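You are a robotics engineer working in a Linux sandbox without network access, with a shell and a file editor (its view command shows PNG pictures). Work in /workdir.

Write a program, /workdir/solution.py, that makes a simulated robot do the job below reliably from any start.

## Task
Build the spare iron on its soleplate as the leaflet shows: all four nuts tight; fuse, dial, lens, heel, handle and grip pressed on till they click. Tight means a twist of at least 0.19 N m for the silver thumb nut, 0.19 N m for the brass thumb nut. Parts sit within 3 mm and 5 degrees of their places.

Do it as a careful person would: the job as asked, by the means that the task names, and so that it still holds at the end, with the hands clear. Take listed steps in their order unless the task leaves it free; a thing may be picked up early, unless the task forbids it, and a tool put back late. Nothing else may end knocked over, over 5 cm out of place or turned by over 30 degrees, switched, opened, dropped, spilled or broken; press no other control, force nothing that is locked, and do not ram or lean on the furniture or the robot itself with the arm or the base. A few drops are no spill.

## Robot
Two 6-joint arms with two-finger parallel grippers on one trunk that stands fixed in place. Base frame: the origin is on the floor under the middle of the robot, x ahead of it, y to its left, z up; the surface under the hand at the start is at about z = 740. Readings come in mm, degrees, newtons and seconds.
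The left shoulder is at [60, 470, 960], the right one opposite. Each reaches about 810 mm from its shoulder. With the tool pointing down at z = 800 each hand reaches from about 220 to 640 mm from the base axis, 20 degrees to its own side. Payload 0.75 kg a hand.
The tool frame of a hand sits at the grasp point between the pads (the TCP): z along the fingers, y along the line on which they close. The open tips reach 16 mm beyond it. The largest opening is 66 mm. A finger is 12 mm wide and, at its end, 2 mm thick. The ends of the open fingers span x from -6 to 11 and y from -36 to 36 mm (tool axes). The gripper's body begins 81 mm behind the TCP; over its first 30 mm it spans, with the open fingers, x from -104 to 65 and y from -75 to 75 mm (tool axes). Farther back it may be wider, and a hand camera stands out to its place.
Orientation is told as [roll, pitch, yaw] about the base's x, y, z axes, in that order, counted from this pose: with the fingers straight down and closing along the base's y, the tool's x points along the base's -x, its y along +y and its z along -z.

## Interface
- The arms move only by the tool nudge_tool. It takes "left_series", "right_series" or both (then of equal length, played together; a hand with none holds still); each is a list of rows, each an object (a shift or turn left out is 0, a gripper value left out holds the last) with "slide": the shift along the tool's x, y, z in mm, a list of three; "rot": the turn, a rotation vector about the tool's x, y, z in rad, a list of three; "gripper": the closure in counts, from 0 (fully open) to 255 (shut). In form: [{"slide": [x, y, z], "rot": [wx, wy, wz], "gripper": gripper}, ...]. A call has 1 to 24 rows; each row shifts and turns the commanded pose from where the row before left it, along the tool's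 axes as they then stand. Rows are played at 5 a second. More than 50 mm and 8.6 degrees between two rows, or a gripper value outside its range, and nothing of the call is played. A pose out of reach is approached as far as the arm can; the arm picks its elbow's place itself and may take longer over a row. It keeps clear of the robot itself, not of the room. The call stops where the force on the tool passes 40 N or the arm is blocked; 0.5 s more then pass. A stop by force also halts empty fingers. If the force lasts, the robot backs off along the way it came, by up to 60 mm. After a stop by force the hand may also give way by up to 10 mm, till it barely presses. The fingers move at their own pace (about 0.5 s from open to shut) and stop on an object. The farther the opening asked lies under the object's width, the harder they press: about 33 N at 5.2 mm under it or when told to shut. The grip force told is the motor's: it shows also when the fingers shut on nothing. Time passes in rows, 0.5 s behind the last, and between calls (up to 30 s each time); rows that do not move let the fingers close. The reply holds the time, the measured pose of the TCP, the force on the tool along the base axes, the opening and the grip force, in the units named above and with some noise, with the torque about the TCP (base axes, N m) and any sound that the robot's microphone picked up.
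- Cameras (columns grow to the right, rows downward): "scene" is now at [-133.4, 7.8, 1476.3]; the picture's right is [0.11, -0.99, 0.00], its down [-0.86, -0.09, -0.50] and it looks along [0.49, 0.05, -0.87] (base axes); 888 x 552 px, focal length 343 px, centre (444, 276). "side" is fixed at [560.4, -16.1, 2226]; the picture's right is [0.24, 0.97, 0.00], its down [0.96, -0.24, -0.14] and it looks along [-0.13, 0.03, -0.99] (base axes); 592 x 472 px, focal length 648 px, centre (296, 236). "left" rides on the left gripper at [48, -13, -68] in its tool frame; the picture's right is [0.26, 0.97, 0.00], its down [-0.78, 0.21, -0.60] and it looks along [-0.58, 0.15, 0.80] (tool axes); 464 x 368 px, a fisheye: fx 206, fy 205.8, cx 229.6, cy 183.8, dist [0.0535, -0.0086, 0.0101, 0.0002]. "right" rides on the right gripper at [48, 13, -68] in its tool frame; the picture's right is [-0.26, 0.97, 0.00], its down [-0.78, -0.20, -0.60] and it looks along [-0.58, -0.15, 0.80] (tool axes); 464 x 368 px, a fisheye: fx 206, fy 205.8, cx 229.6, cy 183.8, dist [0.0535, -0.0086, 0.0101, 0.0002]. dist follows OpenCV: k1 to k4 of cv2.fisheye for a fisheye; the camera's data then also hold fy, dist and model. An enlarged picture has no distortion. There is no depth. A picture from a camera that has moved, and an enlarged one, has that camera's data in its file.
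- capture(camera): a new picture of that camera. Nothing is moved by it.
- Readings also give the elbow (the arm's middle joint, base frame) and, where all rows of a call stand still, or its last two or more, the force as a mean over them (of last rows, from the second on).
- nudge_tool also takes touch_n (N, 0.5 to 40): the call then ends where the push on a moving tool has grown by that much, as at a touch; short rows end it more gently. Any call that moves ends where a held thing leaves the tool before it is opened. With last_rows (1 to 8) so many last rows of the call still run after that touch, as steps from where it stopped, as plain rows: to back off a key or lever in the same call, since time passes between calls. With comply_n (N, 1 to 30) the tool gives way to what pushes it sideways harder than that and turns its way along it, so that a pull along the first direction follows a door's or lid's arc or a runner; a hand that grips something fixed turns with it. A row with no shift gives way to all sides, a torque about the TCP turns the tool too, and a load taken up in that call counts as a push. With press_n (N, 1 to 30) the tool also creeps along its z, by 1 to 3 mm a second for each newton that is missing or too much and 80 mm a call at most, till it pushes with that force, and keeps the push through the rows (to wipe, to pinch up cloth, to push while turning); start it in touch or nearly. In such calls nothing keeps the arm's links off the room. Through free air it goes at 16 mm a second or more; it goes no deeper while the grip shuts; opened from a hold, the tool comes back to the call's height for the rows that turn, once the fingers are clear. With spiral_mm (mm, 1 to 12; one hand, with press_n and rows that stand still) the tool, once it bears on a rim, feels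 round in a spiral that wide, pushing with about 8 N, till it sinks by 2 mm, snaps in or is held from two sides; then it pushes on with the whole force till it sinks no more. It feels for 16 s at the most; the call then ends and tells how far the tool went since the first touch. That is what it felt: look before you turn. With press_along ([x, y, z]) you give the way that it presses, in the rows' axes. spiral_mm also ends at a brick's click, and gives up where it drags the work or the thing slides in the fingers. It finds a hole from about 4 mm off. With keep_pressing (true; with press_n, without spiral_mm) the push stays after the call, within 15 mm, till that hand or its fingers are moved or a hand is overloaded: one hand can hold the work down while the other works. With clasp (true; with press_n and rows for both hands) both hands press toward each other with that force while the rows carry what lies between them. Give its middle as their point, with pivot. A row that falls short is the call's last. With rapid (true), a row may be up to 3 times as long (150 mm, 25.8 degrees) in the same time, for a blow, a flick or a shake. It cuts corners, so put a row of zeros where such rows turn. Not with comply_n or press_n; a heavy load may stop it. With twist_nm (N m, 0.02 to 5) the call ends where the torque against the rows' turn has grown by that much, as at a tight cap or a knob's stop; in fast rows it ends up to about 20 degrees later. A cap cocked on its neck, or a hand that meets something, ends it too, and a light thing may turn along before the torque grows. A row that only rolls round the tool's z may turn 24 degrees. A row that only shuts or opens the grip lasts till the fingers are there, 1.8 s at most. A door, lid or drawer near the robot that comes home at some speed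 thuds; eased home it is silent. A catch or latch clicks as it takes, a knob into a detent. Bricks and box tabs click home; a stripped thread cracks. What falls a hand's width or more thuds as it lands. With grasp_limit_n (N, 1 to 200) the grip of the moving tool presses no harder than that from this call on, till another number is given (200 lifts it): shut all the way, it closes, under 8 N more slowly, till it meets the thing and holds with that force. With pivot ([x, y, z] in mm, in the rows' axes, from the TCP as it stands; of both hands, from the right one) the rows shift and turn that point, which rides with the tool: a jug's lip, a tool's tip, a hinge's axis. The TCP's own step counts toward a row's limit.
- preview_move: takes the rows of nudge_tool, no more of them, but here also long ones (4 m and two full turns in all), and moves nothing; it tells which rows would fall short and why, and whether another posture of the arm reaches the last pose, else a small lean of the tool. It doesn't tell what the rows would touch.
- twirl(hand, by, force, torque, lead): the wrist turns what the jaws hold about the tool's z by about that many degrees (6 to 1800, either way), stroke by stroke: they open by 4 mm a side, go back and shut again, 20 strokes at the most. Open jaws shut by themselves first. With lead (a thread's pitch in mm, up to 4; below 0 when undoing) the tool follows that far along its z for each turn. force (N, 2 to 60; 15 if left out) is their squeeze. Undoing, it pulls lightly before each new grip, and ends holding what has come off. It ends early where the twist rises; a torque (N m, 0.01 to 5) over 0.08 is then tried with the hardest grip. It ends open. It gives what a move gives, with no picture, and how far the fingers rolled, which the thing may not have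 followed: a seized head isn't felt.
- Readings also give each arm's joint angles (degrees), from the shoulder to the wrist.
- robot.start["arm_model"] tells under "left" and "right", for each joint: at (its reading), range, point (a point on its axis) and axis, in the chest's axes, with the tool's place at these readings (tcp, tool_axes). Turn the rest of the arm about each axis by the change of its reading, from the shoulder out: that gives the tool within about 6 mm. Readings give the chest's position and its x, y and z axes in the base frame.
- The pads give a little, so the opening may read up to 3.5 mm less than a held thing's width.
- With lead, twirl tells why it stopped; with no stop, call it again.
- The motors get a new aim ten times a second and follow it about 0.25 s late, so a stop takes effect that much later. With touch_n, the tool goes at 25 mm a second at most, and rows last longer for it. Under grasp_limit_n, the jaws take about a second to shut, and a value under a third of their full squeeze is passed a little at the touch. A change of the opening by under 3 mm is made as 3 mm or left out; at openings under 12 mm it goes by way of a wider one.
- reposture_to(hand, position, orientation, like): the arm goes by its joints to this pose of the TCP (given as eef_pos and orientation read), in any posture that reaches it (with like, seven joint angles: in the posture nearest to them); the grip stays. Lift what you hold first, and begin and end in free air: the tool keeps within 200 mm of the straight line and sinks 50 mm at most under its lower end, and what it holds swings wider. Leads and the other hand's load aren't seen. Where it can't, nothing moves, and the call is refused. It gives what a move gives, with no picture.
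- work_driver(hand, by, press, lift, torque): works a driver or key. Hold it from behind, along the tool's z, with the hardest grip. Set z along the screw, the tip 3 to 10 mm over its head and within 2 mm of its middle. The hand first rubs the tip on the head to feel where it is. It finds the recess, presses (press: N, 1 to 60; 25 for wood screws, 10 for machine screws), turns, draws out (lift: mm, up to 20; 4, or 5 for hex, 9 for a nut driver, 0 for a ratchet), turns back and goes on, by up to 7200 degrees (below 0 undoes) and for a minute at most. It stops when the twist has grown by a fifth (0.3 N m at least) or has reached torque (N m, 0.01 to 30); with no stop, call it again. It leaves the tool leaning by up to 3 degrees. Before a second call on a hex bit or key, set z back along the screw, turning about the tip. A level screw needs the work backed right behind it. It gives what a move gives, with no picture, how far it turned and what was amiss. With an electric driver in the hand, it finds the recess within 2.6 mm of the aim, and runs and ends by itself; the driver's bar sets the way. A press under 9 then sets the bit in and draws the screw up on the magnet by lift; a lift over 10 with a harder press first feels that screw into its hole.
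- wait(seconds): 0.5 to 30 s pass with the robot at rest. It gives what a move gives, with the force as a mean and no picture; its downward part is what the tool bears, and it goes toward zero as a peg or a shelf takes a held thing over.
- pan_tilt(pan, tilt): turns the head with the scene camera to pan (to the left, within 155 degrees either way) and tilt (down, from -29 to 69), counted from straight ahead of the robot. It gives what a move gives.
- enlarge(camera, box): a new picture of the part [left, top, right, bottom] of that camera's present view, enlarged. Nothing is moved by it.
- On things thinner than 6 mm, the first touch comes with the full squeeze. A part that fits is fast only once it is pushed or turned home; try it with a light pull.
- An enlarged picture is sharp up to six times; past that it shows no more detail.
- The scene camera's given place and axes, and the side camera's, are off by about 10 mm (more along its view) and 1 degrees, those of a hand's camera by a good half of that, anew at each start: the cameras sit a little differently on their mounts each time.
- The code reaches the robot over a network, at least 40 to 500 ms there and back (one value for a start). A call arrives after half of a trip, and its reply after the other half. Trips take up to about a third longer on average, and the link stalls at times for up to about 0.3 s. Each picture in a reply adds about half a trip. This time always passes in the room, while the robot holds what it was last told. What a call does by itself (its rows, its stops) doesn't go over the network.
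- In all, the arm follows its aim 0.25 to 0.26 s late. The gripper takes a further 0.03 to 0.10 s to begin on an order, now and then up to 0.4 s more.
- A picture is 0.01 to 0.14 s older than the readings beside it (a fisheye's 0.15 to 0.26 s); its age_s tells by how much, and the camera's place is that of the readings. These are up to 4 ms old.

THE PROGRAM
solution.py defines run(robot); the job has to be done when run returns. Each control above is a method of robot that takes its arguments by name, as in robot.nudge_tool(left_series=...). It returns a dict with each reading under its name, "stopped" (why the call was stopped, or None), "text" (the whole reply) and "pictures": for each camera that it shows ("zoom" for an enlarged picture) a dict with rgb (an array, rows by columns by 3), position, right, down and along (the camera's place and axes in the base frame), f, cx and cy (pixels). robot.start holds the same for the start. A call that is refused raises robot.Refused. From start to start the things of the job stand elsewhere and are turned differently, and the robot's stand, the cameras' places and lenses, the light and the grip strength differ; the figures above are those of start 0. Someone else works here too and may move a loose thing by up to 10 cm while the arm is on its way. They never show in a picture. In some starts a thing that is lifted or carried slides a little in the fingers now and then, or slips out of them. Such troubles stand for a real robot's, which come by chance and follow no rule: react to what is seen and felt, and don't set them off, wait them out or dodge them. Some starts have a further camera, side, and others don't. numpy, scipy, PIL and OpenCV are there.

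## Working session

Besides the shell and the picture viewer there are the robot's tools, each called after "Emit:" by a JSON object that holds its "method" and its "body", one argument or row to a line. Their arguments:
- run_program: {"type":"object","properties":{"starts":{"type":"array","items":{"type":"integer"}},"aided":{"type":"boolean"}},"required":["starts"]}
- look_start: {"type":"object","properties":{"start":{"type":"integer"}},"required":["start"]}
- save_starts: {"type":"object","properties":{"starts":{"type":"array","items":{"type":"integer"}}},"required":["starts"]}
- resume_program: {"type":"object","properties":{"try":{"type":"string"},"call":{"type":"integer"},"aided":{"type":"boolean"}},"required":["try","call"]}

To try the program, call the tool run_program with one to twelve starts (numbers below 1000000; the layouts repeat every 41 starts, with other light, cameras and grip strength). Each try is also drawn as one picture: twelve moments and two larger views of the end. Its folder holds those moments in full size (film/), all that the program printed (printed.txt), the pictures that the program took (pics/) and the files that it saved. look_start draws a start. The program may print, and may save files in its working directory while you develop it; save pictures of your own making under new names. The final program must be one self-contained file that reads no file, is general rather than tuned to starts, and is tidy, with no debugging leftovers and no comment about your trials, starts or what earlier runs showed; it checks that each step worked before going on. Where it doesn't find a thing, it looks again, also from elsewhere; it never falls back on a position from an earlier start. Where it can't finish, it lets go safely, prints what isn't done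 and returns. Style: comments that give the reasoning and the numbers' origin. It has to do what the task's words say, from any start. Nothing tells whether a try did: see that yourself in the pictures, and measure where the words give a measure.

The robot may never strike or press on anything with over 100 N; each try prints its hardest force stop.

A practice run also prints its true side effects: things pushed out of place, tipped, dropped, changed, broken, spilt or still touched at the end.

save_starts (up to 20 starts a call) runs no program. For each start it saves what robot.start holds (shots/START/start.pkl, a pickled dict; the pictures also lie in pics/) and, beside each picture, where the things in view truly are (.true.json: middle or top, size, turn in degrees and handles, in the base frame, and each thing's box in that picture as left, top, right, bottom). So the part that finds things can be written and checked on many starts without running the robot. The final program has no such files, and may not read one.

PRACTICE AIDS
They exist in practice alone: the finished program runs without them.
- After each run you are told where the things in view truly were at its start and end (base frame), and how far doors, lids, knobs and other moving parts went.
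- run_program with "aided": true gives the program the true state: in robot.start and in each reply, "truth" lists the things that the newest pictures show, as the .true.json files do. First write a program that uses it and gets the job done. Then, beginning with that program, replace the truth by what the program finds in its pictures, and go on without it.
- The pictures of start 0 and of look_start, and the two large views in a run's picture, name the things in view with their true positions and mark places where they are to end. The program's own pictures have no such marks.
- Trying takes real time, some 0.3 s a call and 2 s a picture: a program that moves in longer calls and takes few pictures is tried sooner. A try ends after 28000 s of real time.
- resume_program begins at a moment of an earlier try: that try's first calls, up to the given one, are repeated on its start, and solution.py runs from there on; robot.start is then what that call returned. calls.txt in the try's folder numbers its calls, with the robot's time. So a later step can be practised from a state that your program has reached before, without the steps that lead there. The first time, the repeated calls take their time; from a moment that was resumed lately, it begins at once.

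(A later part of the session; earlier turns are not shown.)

```bash
cd /workdir; grep -n -v -E " (sight|hoist0|hoist|draw|neighbour|lookout|width) " runs/027_start19/notes.txt | sed -n '/STEP heel/,$p' | cut -c1-190 | head -70
```

```text
123:#293 t344 r STEP heel 
124:#293 t344 r route heel 8.7 1 44 [  56.8 -166.2    9.2]
126:#298 t356 r examine heel [32] sup 0.73 n469 step [-0.1 -0.5 -0.6] [-0.1 -0.1  0.2]
127:#303 t362 r grasp heel -1.1 [-0.3 -0.1  0.3] 28.6 [  18.4   46.    91.2 -107.7   28.6 -137.9]
131:#307 t366 r hold heel [33] sup 0.65 n224 step [ 0.3 -0.6  0.3] [0.1 0.1 0.1]
132:#308 t370 r DROP heel 0.6 [167.5 123.2 119. ]
133:#311 t374 r TROUBLE heel the part slipped out of the fingers (test)
134:#326 t0 - search s003 
135:#326 t0 - survey  [] ['heel'] [-0.3 -0. ] [0.2 0. ]
137:#331 t413 r search s004 
139:#335 t430 r search s005 heel 0.59/0.87 at [163. 193.  23.] up [-0.8  0.1  0.6]
140:#335 t430 r found by hand heel [162.7 193.3  23.4] [-0.8  0.1  0.6]
141:#335 t430 r route heel 
143:#339 t438 r examine heel [34] sup 0.63 n436 step [0.9 1.  2.8] [ 4.1 -3.3 -3. ]
144:#339 t438 r route heel 
145:#339 t438 r TROUBLE heel no hand can get at the heel
146:#352 t0 - search s006 
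147:#352 t0 - survey  [] ['heel'] [-0.3 -0. ] [0.2 0.1]
149:#357 t474 r search s007 
151:#361 t484 r search s008 
153:#365 t495 r search s009 
155:#370 t507 l search s010 heel 0.40/0.24 at [-39.  -4.  90.] up [-0.8  0.   0.6]
156:#370 t507 l found by hand heel [-38.8  -3.8  89.5] [-0.8  0.   0.6]
157:#370 t507 l route heel 2.0 0 48 False
159:#375 t534 l examine heel [35] sup 0.06 n511 step [-0.2 -1.2 -2.4] [-6.5 -0.6 -3.1]
160:#375 t534 l trial heel [36] sup 0.20 n267 step [ 0.  -2.  -0.1] [-1.5  2.5 -2.1]
162:#379 t540 l examine heel [37] sup 0.11 n394 step [ -3.1  -7.9 -12.4] [ 3.4 -9.   2.7]
163:#379 t540 l trial heel [38] sup 0.14 n182 step [-0.7  1.  -0. ] [-1.5  1.4 -2.5]
165:#383 t549 l examine heel [39] sup 0.09 n456 step [-2.1 -4.3 -6.8] [-6.7 -6.4  2.6]
166:#383 t549 l trial heel [40] sup 0.15 n141 step [ 1.5  0.2 -0. ] [-1.5 -1.1 -4. ]
168:#387 t556 l examine heel [41] sup 0.14 n415 step [-0.5 -0.7 -0.9] [ 2.  -2.2  5.3]
169:#387 t556 l trial heel [42] sup 0.19 n197 step [-0.3  0.2  0.1] [-0.2  1.1 -0.8]
171:#391 t562 l examine heel [43] sup 0.04 n480 step [ 0.6 -0.4 -0.4] [-1.3 -2.7  3.9]
172:#391 t562 l trial heel [44] sup 0.10 n272 step [-0.4  2.   0.1] [ 1.8 -0.   1.6]
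173:#391 t562 l TROUBLE heel the heel is not where it was
174:#404 t0 - search s011 
175:#404 t0 - survey  [] ['heel'] [-0.3 -0. ] [0.2 0.1]
177:#409 t599 l search s012 
179:#413 t613 l search s013 
181:#417 t630 l search s014 heel 0.41/0.20 at [-72.   9.  96.] up [-0.6 -0.1  0.8]
182:#417 t630 l found by hand heel [-72.3   8.9  96. ] [-0.6 -0.1  0.8]
183:#417 t630 l route heel 8.4 1 46 [  56.8 -166.2    9.2]
185:#423 t661 r examine heel [45] sup 0.11 n510 step [-3.2  3.3  3.4] [ -5.4  -5.1 -12. ]
186:#423 t661 r trial heel [46] sup 0.43 n128 step [0.1 0.6 0. ] [-0.2  0.   0.2]
188:#427 t666 r examine heel [47] sup 0.23 n374 step [-0.   1.   0.7] [-1.2 -2.2  2.2]
189:#427 t666 r trial heel [48] sup 0.27 n180 step [2.1 3.5 0.1] [ 6.3  2.1 -2.1]
191:#431 t676 r examine heel [49] sup 0.14 n427 step [-1.5  4.  -5. ] [-9.7 -4.2  8.7]
192:#431 t676 r trial heel [50] sup 0.21 n229 step [ 0.5 -0.6  0.2] [-1.2  1.2  0.6]
194:#435 t683 r examine heel [51] sup 0.23 n383 step [-0.1 -1.7  4.3] [-6.2 -6.   1.8]
195:#435 t683 r trial heel [52] sup 0.33 n105 step [ 1.7 -1.4 -0. ] [-2.1 -1.2  6.4]
197:#439 t691 r examine heel [53] sup 0.21 n408 step [-0.   0.1  3. ] [-1.4 -0.9  1.2]
198:#439 t691 r trial heel [54] sup 0.23 n184 step [ 0.4 -1.1 -0. ] [-0.1  0.   2. ]
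199:#439 t691 r TROUBLE heel the heel is not where it was
200:#452 t0 - search s015 
201:#452 t0 - survey  [] ['heel'] [-0.3 -0. ] [0.1 0.1]
203:#457 t731 l search s016 
205:#461 t747 l search s017 
207:#465 t763 l search s018 
209:#469 t768 l search s019 heel 0.37/0.23 at [-78.   4.  88.] up [-0.4 -0.2  0.9]
210:#469 t768 l found by hand heel [-78.3   4.2  88. ] [-0.4 -0.2  0.9]
211:#469 t768 l route heel 2.4 1 57 False
213:#476 t798 r examine heel [55] sup 0.14 n500 step [-5.4 -2.7  4.3] [ 6.1 -3.2  7.1]
214:#476 t798 r trial heel [56] sup 0.27 n163 step [-0.1 -1.8 -0. ] [-6.7  0.4  0.5]
216:#480 t805 r examine heel [57] sup 0.06 n490 step [ 7.4 -0.4 -8.1] [10.9  5.9  5. ]
217:#480 t805 r trial heel [58] sup 0.16 n206 step [-0.2 -1.2 -0.1] [1.  1.7 3.7]
219:#484 t812 r examine heel [59] sup 0.02 n524 step [ 0.5 -0.5 -0.3] [ 1.4 -0.3  0.6]
220:#484 t812 r trial heel [60] sup 0.09 n163 step [ 0.  -1.3 -0. ] [-3.8  1.7  1.7]
222:#489 t823 r examine heel [61] sup 0.04 n512 step [-0.6 -0.1  0.1] [-0.   0.6  0.2]
223:#489 t823 r trial heel [62] sup 0.09 n196 step [0.3 0.3 0. ] [-0.5  2.7 -0.9]
225:#493 t830 r examine heel [63] sup 0.06 n448 step [ 10.   -1.4 -10.5] [ 3.9 14.8 -0.4]
```

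```bash
cd /workdir; grep -n -E "give\(|push|\.step\(|command\(" src/*.py | grep -v '"""' | cut -c1-190; sed -n '/^class Search/,/^class Trial/p' src/60_survey.py
```

```text
src/40_arm.py:254:    def give(q, point):
src/40_arm.py:260:    def command(self, q, moving=0, push=0.0, point=TIP):
src/40_arm.py:262:        return q + self.lag(q, moving) + self.give(q, point)[0] * (self.load - push)
src/40_arm.py:282:                self.regain_command()
src/40_arm.py:300:    def regain_command(self):
src/40_arm.py:303:            self.place_by_joints(self.command(self.q), like=self.reply[self.side + "_joint angles"])
src/40_arm.py:307:    def follow(self, path, opening=None, push=0, **options):
src/40_arm.py:314:            aims.append(self.command(q, self.moving, push))
src/40_arm.py:342:            self.load = min(self.load + (-self.offset(goal)[2] - 2) / self.give(self.q, TIP)[1], weight + 5)
src/40_arm.py:353:            self.step(shift(0, 0, height) @ start)
src/40_arm.py:356:                self.stir(shift(0, 0, height) @ start, point, radius, 1.5, push=-4)
src/40_arm.py:358:    def step(self, T, push=0.0, point=TIP, lead=1.0):
src/40_arm.py:362:        self.moving = lead * np.clip((q - push * self.give(q, point)[0] - self.q) / rad(0.06), -1, 1)
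src/40_arm.py:363:        return self.play([self.command(q, self.moving, push, point)])
src/40_arm.py:375:            self.step(T)
src/40_arm.py:377:    def lower(self, T, point=TIP, end=0.0, stride=3.0, push=0.0, search=()):
src/40_arm.py:381:        tool then pushes, and slides to each of the sideways shifts in search, till it sinks again or all are tried.
src/40_arm.py:385:        while height > end + 0.8 and stalls < 2 + (len(search) + 1 if push else 0):
src/40_arm.py:387:                stopped = self.step(shift(*side, max(lowest - stride, end) - 1.5 * stalls) @ T)
src/40_arm.py:390:                stopped = self.step(shift(*side, min(height, lowest + 1) - 1) @ T, push, point)
src/40_arm.py:398:    def stir(self, T, point, radius, reach, push=5):
src/40_arm.py:401:        height, beats = self.offset(T, point)[2] - 0.3 * push, 2 * math.pi * (np.arange(18) + 1)
src/40_arm.py:404:        return self.follow(self.joints(np.array(poses)), push=push)
src/40_arm.py:408:        self.play([self.command(self.q)])
src/40_arm.py:413:            self.regain_command()
src/40_arm.py:420:            if not self.play([self.command(self.q)] * 2, opening):
src/50_room.py:108:        arm.regain_command()
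src/55_grasps.py:296:SHOVE = 40.0  # how far the fingertips push a part when they shove it
src/70_task.py:301:        arm.relax()  # a hand that still pushes would drop past the part as the fingers open
src/80_job.py:17:        self.drop = 0 if spot else 4  # unless it has to be pushed, a part may be let go of a little too high
src/80_job.py:233:        # A push through a hold that is off to one side would tip the part; it is then pressed from above instead.
src/80_job.py:235:            self.push(goal, point)
src/80_job.py:240:    def push(self, goal, point):
src/80_job.py:249:            stopped = arm.step(shift(0, 0, height - 1) @ goal, force, point, lead=0.5)
src/80_job.py:250:            note("push", "", force, arm.offset(goal, point), arm.force, stopped, arm.clicked)
src/80_job.py:275:        self.push(shift(0, 0, -step.error(part.T)[1]) @ poses[best], TIP)
src/80_job.py:297:            arm.follow(arm.timed(arm.joints(poses[:count + 1]), 150), push=4)
class Search(Trial):
    """Looks for parts in a plan view: their outlines are tried where their paint stands out from the ground."""
    SHRINK = 2

    def __init__(self, view, scene, blinds=()):
        super().__init__(view, scene, [*blinds, *scene.screens()])
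        self.per_mm = view.f[0] / view.T[2, 3] / self.SHRINK
        self.colours = np.ascontiguousarray(view.smooth[::self.SHRINK, ::self.SHRINK])
        top, jig, wood, self.taken = np.zeros((4, *self.colours.shape[:2]), np.float32)
        self.cover(top, box(*TABLE, -1, 0), np.eye(4), 1, 0)
        top = cv2.erode(top * view.seen[::self.SHRINK, ::self.SHRINK], np.ones((7, 7)))
        self.cover(jig, STAND, np.eye(4), 1)
        for shape, T in zip(BOARDS + RACKS, scene.boards * 2):
            self.cover(wood, shape, T, 1, 0)
        for shape, T in [(LEAFLET, scene.leaflet), *((part.shape, part.T) for part in scene.loose()), *blinds]:
            self.cover(self.taken, shape, T, 1, 8 if shape is LEAFLET else 2)
        # The edges of the furniture and of known parts must not speak for another part.
        view.novel = cv2.erode(view.seen.astype(np.float32), np.ones((9, 9)))
        view.novel *= cv2.resize(1 - 0.8 * cv2.erode(self.taken, np.ones((5, 5))), view.size.tolist())
        built = [(part.shape, part.T) for part in scene.parts if part.fitted]
        for shape, T in (*zip(BOARDS + RACKS + PEGS, scene.boards * 3), (STAND, np.eye(4)), (box(*TABLE, -25, 0), np.eye(4)), *built):
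            for p in Edges(view, shape, T, built, 3000).p:
                cv2.circle(view.novel, np.rint(p).astype(int), 3, 0.3, -1)
        # On a board, whatever is not wood stands out. On the bare table it takes a tint, a lighter grey, or sharp
        # edges that run in several directions, unlike those of a shadow.
        grey, tint = self.colours.mean(2), np.linalg.norm(chroma(self.colours), axis=2)
        bare = top * (1 - jig) * (1 - wood) * (1 - self.taken) * (tint < 0.06) + 1e-4
        size = (int(45 * self.per_mm),) * 2
        lighter = grey * cv2.blur(bare, size) / cv2.blur((grey + 1) * bare, size) - 1
        self.odd = np.maximum.reduce([tint / 0.05 - 1, lighter / 0.08 - 1, self.corners(grey)]).clip(0, 1)
        self.odd = np.where(wood > 0, 1 - self.like(WOOD, 0.5), self.odd) * (1 - 0.6 * jig)
        # A part that was dropped may lie on the iron, even on something of its own colour.
        for shape, T in built:
            covered = np.zeros_like(top)
            self.cover(covered, shape, T, 1, 0)
            self.odd = np.where(covered > 0, 1 - 0.65 * self.like(shape.paints[0], 0.7), self.odd)
        self.odd *= top * (1 - self.taken)

    def corners(self, grey):
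        """From 0 to 0.7, how strongly edges that stand out from the picture's grain run in several directions."""
        detail = np.log(grey + 20) - np.log(cv2.GaussianBlur(grey, (0, 0), 1.5) + 20)
        gx, gy = (cv2.Sobel(detail, cv2.CV_32F, dx, 1 - dx, scale=0.125) for dx in (1, 0))
        power = gx * gx + gy * gy + 1e-12
        grain = cv2.medianBlur((np.sqrt(power) * 5000).clip(0, 255).astype(np.uint8), 51) / np.float32(5000)
        strength = (np.sqrt(power) / (0.003 + 2.5 * grain) - 1).clip(0, 1)
        strength *= (self.view.novel[::self.SHRINK, ::self.SHRINK] == 1) * (1 - self.taken)
        whole, c, s = (cv2.GaussianBlur(strength * a, (0, 0), 5 * self.per_mm)
                       for a in (1, (gx * gx - gy * gy) / power, 2 * gx * gy / power))
        return np.minimum(4 * (whole - np.hypot(c, s)), 0.7)

    def like(self, paint, strict):
        return likeness(self.colours, (np.array(paint) * (1, 1, strict, 1, 1)).astype(np.float32))

    def cover(self, image, shape, T, value, grow=2):
        """Fills a shape's silhouette, and so many pixels round it, in one of the shrunk images."""
        corners = np.rint(self.view.project(apply(T, shape.triangles)) / self.SHRINK).clip(-3e4, 3e4).astype(np.int32)
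        for triangle in corners:
            cv2.fillConvexPoly(image, triangle, value)
        cv2.polylines(image, list(corners), True, value, 2 * grow + 1)

    def leads(self, kind, count):
        """Points at which a part of this kind may lie, the likeliest first."""
        paint = kind.shape.paints[0]
        like = self.like(paint, 0.4 if paint[2] < 0.2 else 0.7) * self.odd
        radius = kind.shape.radius * self.per_mm
        score = cv2.GaussianBlur(like, (0, 0), 0.4 * radius) - 0.5 * cv2.blur(like, (int(4 * radius),) * 2)
        for _ in range(count):
            y, x = np.unravel_index(score.argmax(), score.shape)
            if score[y, x] < 0.03:
                return
            yield self.view.on_level(np.array([x, y], float) * self.SHRINK, 15)
            cv2.circle(score, (int(x), int(y)), int(min(radius + 9 * self.per_mm, 40 * self.per_mm)), -1, -1)

    def filling(self, kind, T):
        """How much of a part's silhouette stands out from the ground, and is not taken by another part."""
        x, y = np.rint(self.view.project(apply(T, kind.shape.cloud(4.0))) / self.SHRINK).astype(int).T
        return self.odd[y.clip(0, len(self.odd) - 1), x.clip(0, self.odd.shape[1] - 1)].mean()

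    def accept(self, kind, found):
        part = Part(kind, self.seated(kind.shape, found.T), self.scene.ground, self.view.T[:3, 3])
        part.glimpsed = found.support > self.SURE
        part.found = found; part.fill = self.filling(kind, found.T)  # DEV
        self.scene.parts.append(part)
        self.screens.append((part.shape, part.T))
        self.cover(self.odd, part.shape, part.T, 0)

    def find(self, kinds):
        """Looks for a part of each of the kinds, and returns the kinds of those that it did not find.

        Plain cases are settled first, beginning with large and colourful parts, for bits of which the others could be
        taken. That leaves fewer leads for the rest, which are then tried tilted too, and of those the best fits win.
        """
        left, fits = sorted(kinds, key=lambda kind: (kind.shape.paints[0, 2] < 0.2, -kind.shape.radius)), []
        for thorough in (False, True):
            for kind in dict.fromkeys(left):
                for at in self.leads(kind, left.count(kind) + (4 if len(kinds) > 3 else 7)):
                    found = self.try_at(kind, at, thorough)
                    if found.support > self.SURE and self.filling(kind, found.T) > 0.3:
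                        self.accept(kind, found)
                        left.remove(kind)
                        if kind not in left:
                            break
                    elif found.support > self.LIKELY and not self.scene.refuted(kind, found.T):
                        fits.append((kind, found))
        for kind, found in sorted(fits, key=lambda pair: -pair[1].support * min(self.filling(pair[0], pair[1].T), 0.5)):
            if kind in left and self.filling(kind, found.T) > 0.15:
                self.accept(kind, found)
                left.remove(kind)
        return left


class Scene:
    """What stands where on the table."""
    WHOLE = np.array([-610, -240]), np.array([610, 390])

    def __init__(self, head):
        self.head, self.parts, self.forgotten = head, [], []
        self.boards = [np.eye(4), np.eye(4)]
        self.bench = self.leaflet = self.ground = self.fixed = None
        self.stand = STAND  # the jig with the soleplate, and the large parts that hide them once they are on

    def survey(self, kinds):
        """Brings the map up to date, and looks for one more part of each of the kinds. Returns those not found."""
        view, boards, eye = self.overview(*self.WHOLE), self.boards, self.head.wide.T
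        self.place_furniture(view)
        unsure = []
        for part in self.loose():
            side = int(part.middle()[0] > 0)
            moves = self.boards[side] @ inv(boards[side]), self.head.wide.T @ inv(eye)  # with its board, or with the table
            supports = [fit([view], part.shape, move @ part.T, doubt(1, 2), self.screens(part), (4, 3)).support for move in moves]
            part.T = moves[np.argmax(supports)] @ part.T
            unsure += [part] * (max(supports) < 0.45)
        self.parts = [part for part in self.parts if part not in unsure]
        left = Search(view, self).find([*kinds, *(part.kind for part in unsure)])
        note("survey", "", [part.name for part in unsure], [kind.name for kind in left], *(six(T)[:2] for T in self.boards))
        for part in unsure:  # a part that can't be made out is taken to be where it was, till a hand has a look
            if part.kind in left:
                left.remove(part.kind)
                self.parts.append(part)
        return left

    def place_furniture(self, view):
        """The jig and the boards are loose. Each is fitted to the picture, and then the camera to all of them."""
        for _ in range(3):
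            jig, *boards = (locate([view], shape, T, doubt((8, 8, 0.01), (0.001, 0.001, 2)), self.screens(), 6, 0.6).T
                            for shape, T in zip((STAND, *BOARDS), (np.eye(4), *self.boards)))
            self.boards = [inv(jig) @ T for T in boards]
            self.bench = sum((shape.moved(T) for shape, T in zip(BOARDS, self.boards)), STAND)
            found = fit([view], self.bench, jig, doubt(4, 0.4), self.screens(), count=1500)
            view.T, self.head.wide.T = inv(found.T) @ view.T, inv(found.T) @ self.head.wide.T
        leaflets = [shift(0, 182, 0) @ rot_z(rad(heading)) for heading in range(-9, 10, 3)]
        for stray in ((30, 12, 0.1), (2, 2, 0.1)):  # its printed frame, 8 mm inside its edge, can be taken for that edge
            self.leaflet = max((locate([self.head.wide, view], LEAFLET, T, doubt(stray, (0.1, 0.1, 2)), tries=1, enough=0.6)
                                for T in leaflets), key=lambda candidate: candidate.support).T
            leaflets = [self.leaflet @ shift(x, y, 0) for x in (-8, 0, 8) for y in (-5, 0, 5)]
        self.map_heights()

    def map_heights(self):
        """ground is what parts can lie on, and fixed is all that stays where it is."""
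        self.ground = Room([(STAND, np.eye(4)), *zip(BOARDS + RACKS, self.boards * 2),
                            *((part.shape, part.T) for part in self.parts if part.fitted)])
        self.fixed = Room([(TRAYS, np.eye(4)), (LEAFLET, self.leaflet), *zip(PEGS, self.boards)], self.ground)

    def overview(self, low, high):
        """A plan view of a part of the table, from enlarged tiles of the head camera's picture."""
        wide, width = self.head.wide, 160  # 5.5 times enlarged
        grid = np.dstack(np.meshgrid(*np.linspace(low, high, 40).T, [0])).reshape(-1, 3)
        p = np.clip(wide.project(grid), 0, wide.size)
        tile = wide.size * width / wide.size[0]
        tiles = []
        for y in spread_over(p[:, 1], tile[1]):
            row = p[abs(p[:, 1] - y) < tile[1] / 2 + 3]
            tiles += [self.head.enlarge(np.array([x, y]), width) for x in spread_over(row[:, 0], tile[0])]
        return plan_view(tiles, low, high)

    def loose(self):
        return [part for part in self.parts if not part.fitted]

    def forget(self, part):
        self.parts.remove(part)
        self.forgotten.append(part)

    def refuted(self, kind, T):
        """Whether such a part has already been sought there in vain."""
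        return any(part.kind is kind and np.linalg.norm(part.middle() - apply(T, kind.shape.middle)) < 6 for part in self.forgotten)

    def buried(self, shape, T):
        """Whether so much of a part would be inside the ground that it can't be there."""
        points = apply(T, shape.cloud(shape.radius // 12 + 2))
        return (self.ground.bottom(points, 2) - points[:, 2] > 4).mean() > 0.3

    def room(self, *without):
        return Room([(part.shape, part.T) for part in self.parts if part not in without], self.fixed)

    def screens(self, without=None):
        return [(part.shape, part.T) for part in self.parts if part is not without] + list(zip(RACKS, self.boards))


def spread_over(values, width, overlap=6):
    """The middles of as few overlapping stretches of that width as cover the values."""
    low, high = values.min(), values.max()
    count = math.ceil((high - low - overlap) / (width - overlap))
    return np.linspace(low + width / 2, high - width / 2, count) if count > 1 else [(low + high) / 2]
```

```bash
cd /workdir; sed -n '1,/^class Search/p' src/60_survey.py; cat dev/ed.py
```

```text
# ---------------------------------------------------------------------------------------------------------------------
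# Finding the parts
# ---------------------------------------------------------------------------------------------------------------------

def plan_view(views, low, high, scale=1.7):
    """Joins views taken from one place into a picture that looks straight down, at scale pixels to a mm of table."""
    eye = views[0].T[:3, 3]
    xs, ys = np.arange(low[0], high[0], 1 / scale), np.arange(high[1], low[1], -1 / scale)
    rgb, seen = np.zeros((len(ys), len(xs), 3), np.uint8), np.zeros((len(ys), len(xs)), bool)
    for top in range(0, len(ys), 100):
        X, Y = np.meshgrid(xs, ys[top:top + 100])
        # The views differ only in what they crop and enlarge. They fade out toward their borders, hiding the seams.
        P = apply(inv(views[0].T), np.dstack([X, Y, 0 * X]))
        total, weights = 0, 1e-6
        for view in views:
            p = view.pixels(P).astype(np.float32)
            fade = np.clip(np.minimum(p, view.size - 1 - p).min(2, keepdims=True) / 40, 0, 1)
            total, weights = total + fade * cv2.remap(view.rgb, p, None, cv2.INTER_CUBIC), weights + fade
        rgb[top:top + 100], seen[top:top + 100] = np.rint(total / weights), weights[..., 0] > 0.1
    joined = View({"rgb": rgb, "position": eye, "right": (1, 0, 0), "down": (0, -1, 0), "along": (0, 0, -1), "f": scale * eye[2],
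                   "cx": (eye[0] - xs[0]) * scale + 0.5, "cy": (ys[0] - eye[1]) * scale + 0.5}, views[0].gains)
    joined.seen = seen
    return joined


def spot_evidence(views, kind, T, screens):
    """Adds up how much darker than their surroundings a part's spots are. Each that is not counts against."""
    evidence = 0.0
    for view, (spot, radius) in itertools.product(views, kind.spots):
        S = T @ spot
        if S[:3, 2] @ unit(view.T[:3, 3] - S[:3, 3]) > 0.2 and not screened(view, apply(inv(view.T), [S[:3, 3]]), screens)[0]:
            inner, outer = (view.colours(view.project(apply(S, ring(circle(r, n=12), 0)))[None])[0]
                            for r in (0.55 * radius, 1.3 * radius + 1))
            inner, outer = np.percentile(inner, 25, axis=0), np.median(outer, 0)  # light may fall into one side of a hole
            evidence += np.clip(((outer - inner) / (outer + 15)).max(), 0, 0.4) / 0.2 - 1
    return evidence


def tell_apart(views, kind, found, screens, loyalty=0.0):
    """Chooses by the part's spots between a fitted pose and its doubles. Where no spot shows, loyalty speaks for the
    pose as it was, and after that most parts stand upright."""
    fits = []
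    for double in sorted(kind.doubles, key=lambda D: -spot_evidence(views, kind, found.T @ D, screens))[:4]:
        other = fit(views, kind.shape, found.T @ double, doubt(1.5, 3), screens, (4, 3))
        other.evidence = spot_evidence(views, kind, other.T, screens)
        liking = 0.5 * (other.T[2, 2] > 0.7) + loyalty * np.allclose(double, np.eye(4))
        fits.append((0.3 * other.merit + other.evidence + liking, other))
    return max(fits, key=lambda pair: pair[0])[1] if fits else found


def along_sight(point, eye, spread):
    """The covariance of a pose that is uncertain along the line of sight."""
    sight = np.append(spread * unit(eye - point), np.zeros(3))
    return np.outer(sight, sight)


class Part:
    """A part at pose T, as seen from a place. Near an edge of the ground it may be tilted, and higher or lower along
    the line of sight."""

    def __init__(self, kind, T, ground, eye):
        self.kind, self.name, self.shape, self.T = kind, kind.name, kind.shape, T
        self.doubt = doubt((2.5, 2.5, 0.7), (2, 2, 6))
        if not ground.is_flat(self.points(), 8):
            self.doubt = doubt((2.5, 2.5, 1), 7) + along_sight(self.middle(), eye, 4)
        self.fitted = False  # whether it is on its guides
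        self.glimpsed = False  # whether some view has shown it fairly well
        self.examined = False  # whether a hand's camera has made sure of it
        self.studied = False  # whether it is known on which side its holes are

    def points(self):
        return apply(self.T, self.shape.points)

    def middle(self):
        return apply(self.T, self.shape.middle)


class Trial:
    """Fits parts to a view without knowing how they lie."""
    SURE, LIKELY = 0.55, 0.36  # shares of a part's edges; chance fits reach about 0.3

    def __init__(self, view, scene, screens):
        self.view, self.scene, self.screens = view, scene, list(screens)

    def seated(self, shape, T):
        """Slides a pose along the line of sight, from where that meets the ground, till the part no longer sinks into it."""
        points, ground, middle = apply(T, shape.cloud(shape.radius // 12 + 2)), self.scene.ground, apply(T, shape.middle)
        ray = (middle - self.view.T[:3, 3]) / (middle - self.view.T[:3, 3])[2]
        sight = middle + np.outer(np.arange(130, -1, -2) - middle[2], ray)
        rise = max(sight[np.argmax(sight[:, 2] <= ground.bottom(sight, 6)), 2] - middle[2], -points[:, 2].min())
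        for _ in range(24):
            moved = points + ray * rise
            sunk = (ground.bottom(moved, 2) - moved[:, 2]).max()
            if sunk < 0.3:
                break
            rise += min(sunk, 4)
        return shift(ray * rise) @ T

    def tipped(self, shape, T):
        """Lets a part that is seated on uneven ground tip, till it is held up from under its middle."""
        cloud, ray = shape.cloud(shape.radius // 12 + 2), apply(T, shape.middle) - self.view.T[:3, 3]
        for stride in np.geomspace(rad(6), rad(1), 16):
            points = apply(T, cloud)
            sunk, middle = self.scene.ground.bottom(points, 2) - points[:, 2], points.mean(0)
            held = np.average(points - middle, 0, np.exp((sunk - sunk.max()) / (0.3 * stride * shape.radius)))
            T = (shift(ray / ray[2] * np.clip(sunk.max(), -6, 6))
                 @ turn(np.cross(held, UP) * stride / max(np.hypot(*held[:2]), 0.2 * shape.radius), middle) @ T)
        return T

    def poses_at(self, kind, at, tilt):
        """Poses worth trying at a point: each way to lie at each heading, or upright and tilted to eight sides."""
        shape = kind.shape
        leans = [turn(rad(angle) * np.array([math.cos(a), math.sin(a), 0])) for a in np.arange(8) * math.pi / 4
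                 for angle in ((14,) if shape.radius > 25 else (20, 38))] if tilt else [np.eye(4)]
        for rest in kind.rests[:1] if tilt else kind.rests:
            spun = (kind.round or len(kind.doubles) > 4) and abs(rest[2, 2]) > 0.99
            stride = (10 if shape.radius > 40 else 15) * (2 if tilt else 1)
            for heading, lean in itertools.product([0] if spun else range(0, 360, stride), leans):
                yield self.seated(shape, shift(at) @ lean @ rot_z(rad(heading)) @ pose(rest[:3, :3]) @ shift(-shape.middle))
        post = self.scene.boards[1] @ shift(HEEL_POST)
        if kind.name == "heel" and angle_between(post[:3, 3] - self.view.T[:3, 3], at - self.view.T[:3, 3]) < 60 / self.distance(at):
            yield from (post @ rot_z(rad(heading)) for heading in range(0, 360, 10))

    def distance(self, at):
        return np.linalg.norm(at - self.view.T[:3, 3])

    def best_of(self, shape, poses):
        """Slides each pose's outline over the view, and fits the eight that lie best."""
        view, tried = self.view, []
        for T in poses:
            edges, middle = Edges(view, shape, T, self.screens[:1], 140), apply(T, shape.middle)
            per_mm = view.f[0] / (middle - view.T[:3, 3]).dot(view.T[:3, 2])
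            large = shape.radius * per_mm > 60
            if len(edges) > 15:
                for score, slid in edges.best_shifts((0.6 * shape.radius + 6) * per_mm, *((3.0, 2) if large else (1.5, 1)), keep=2):
                    tried.append((score, large, shift(view.on_level(view.project(middle) + slid, middle[2]) - middle) @ T))
        fits = [fit([view], shape, self.seated(shape, T) if self.scene.buried(shape, T) else T, doubt((4, 4, 1), 8), self.screens,
                    (9, 5, 3) if large else (4, 3)) for _, large, T in sorted(tried, key=lambda entry: -entry[0])[:8]]
        for found in fits:
            found.merit += 0.4 * (found.T[2, 2] > 0.7)  # most parts stand upright
        return max((found for found in fits if found.count > 15 and not self.scene.buried(shape, found.T)),
                   key=lambda candidate: candidate.merit, default=Fit(np.eye(4)))

    def try_at(self, kind, at, thorough=False):
        """The best fit of a kind of part near a point. A small part on uneven ground is also tried tilted."""
        view, shape = self.view, kind.shape
        best = self.best_of(shape, self.poses_at(kind, at, False))
        uneven = not self.scene.ground.is_flat(apply(best.T, shape.points), 3)
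        if uneven and (thorough or best.support > self.LIKELY and shape.radius < 25):
            best = max(best, self.best_of(shape, self.poses_at(kind, at, True)), key=lambda candidate: candidate.merit)
        if uneven and thorough and best.support < self.SURE:
            poses = self.poses_at(kind, apply(best.T, shape.middle) if best.support > 0.25 else at, False)
            best = max(best, self.best_of(shape, (self.tipped(shape, T) for T in poses)), key=lambda candidate: candidate.merit)
        if best.support > self.LIKELY and shape.radius > 40:  # it may have locked onto the wrong edge of a thin wall
            found = locate([view], shape, self.seated(shape, best.T), doubt((2, 2, 1), 2), self.screens, 3, 0.8)
            best = max(best, found, key=lambda candidate: candidate.support)
        return tell_apart([view], kind, best, self.screens) if best.support > self.LIKELY else best


class Search(Trial):
def sub(f,a,b,n=1):
    f='/workdir/src/'+f if not f.startswith('/') else f
    s=open(f).read(); assert s.count(a)>=1,(f,a); assert n==0 or s.count(a)==1,(f,'many',a); open(f,'w').write(s.replace(a,b))
def cut(f,a,b,new):
    f='/workdir/src/'+f if not f.startswith('/') else f
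    s=open(f).read(); i=s.index(a); j=s.index(b,i) if b else len(s); open(f,'w').write(s[:i]+new+s[j:])
A,R,G,V,T,J,M,P='40_arm.py','50_room.py','55_grasps.py','60_survey.py','70_task.py','80_job.py','20_models.py','25_parts.py'
```

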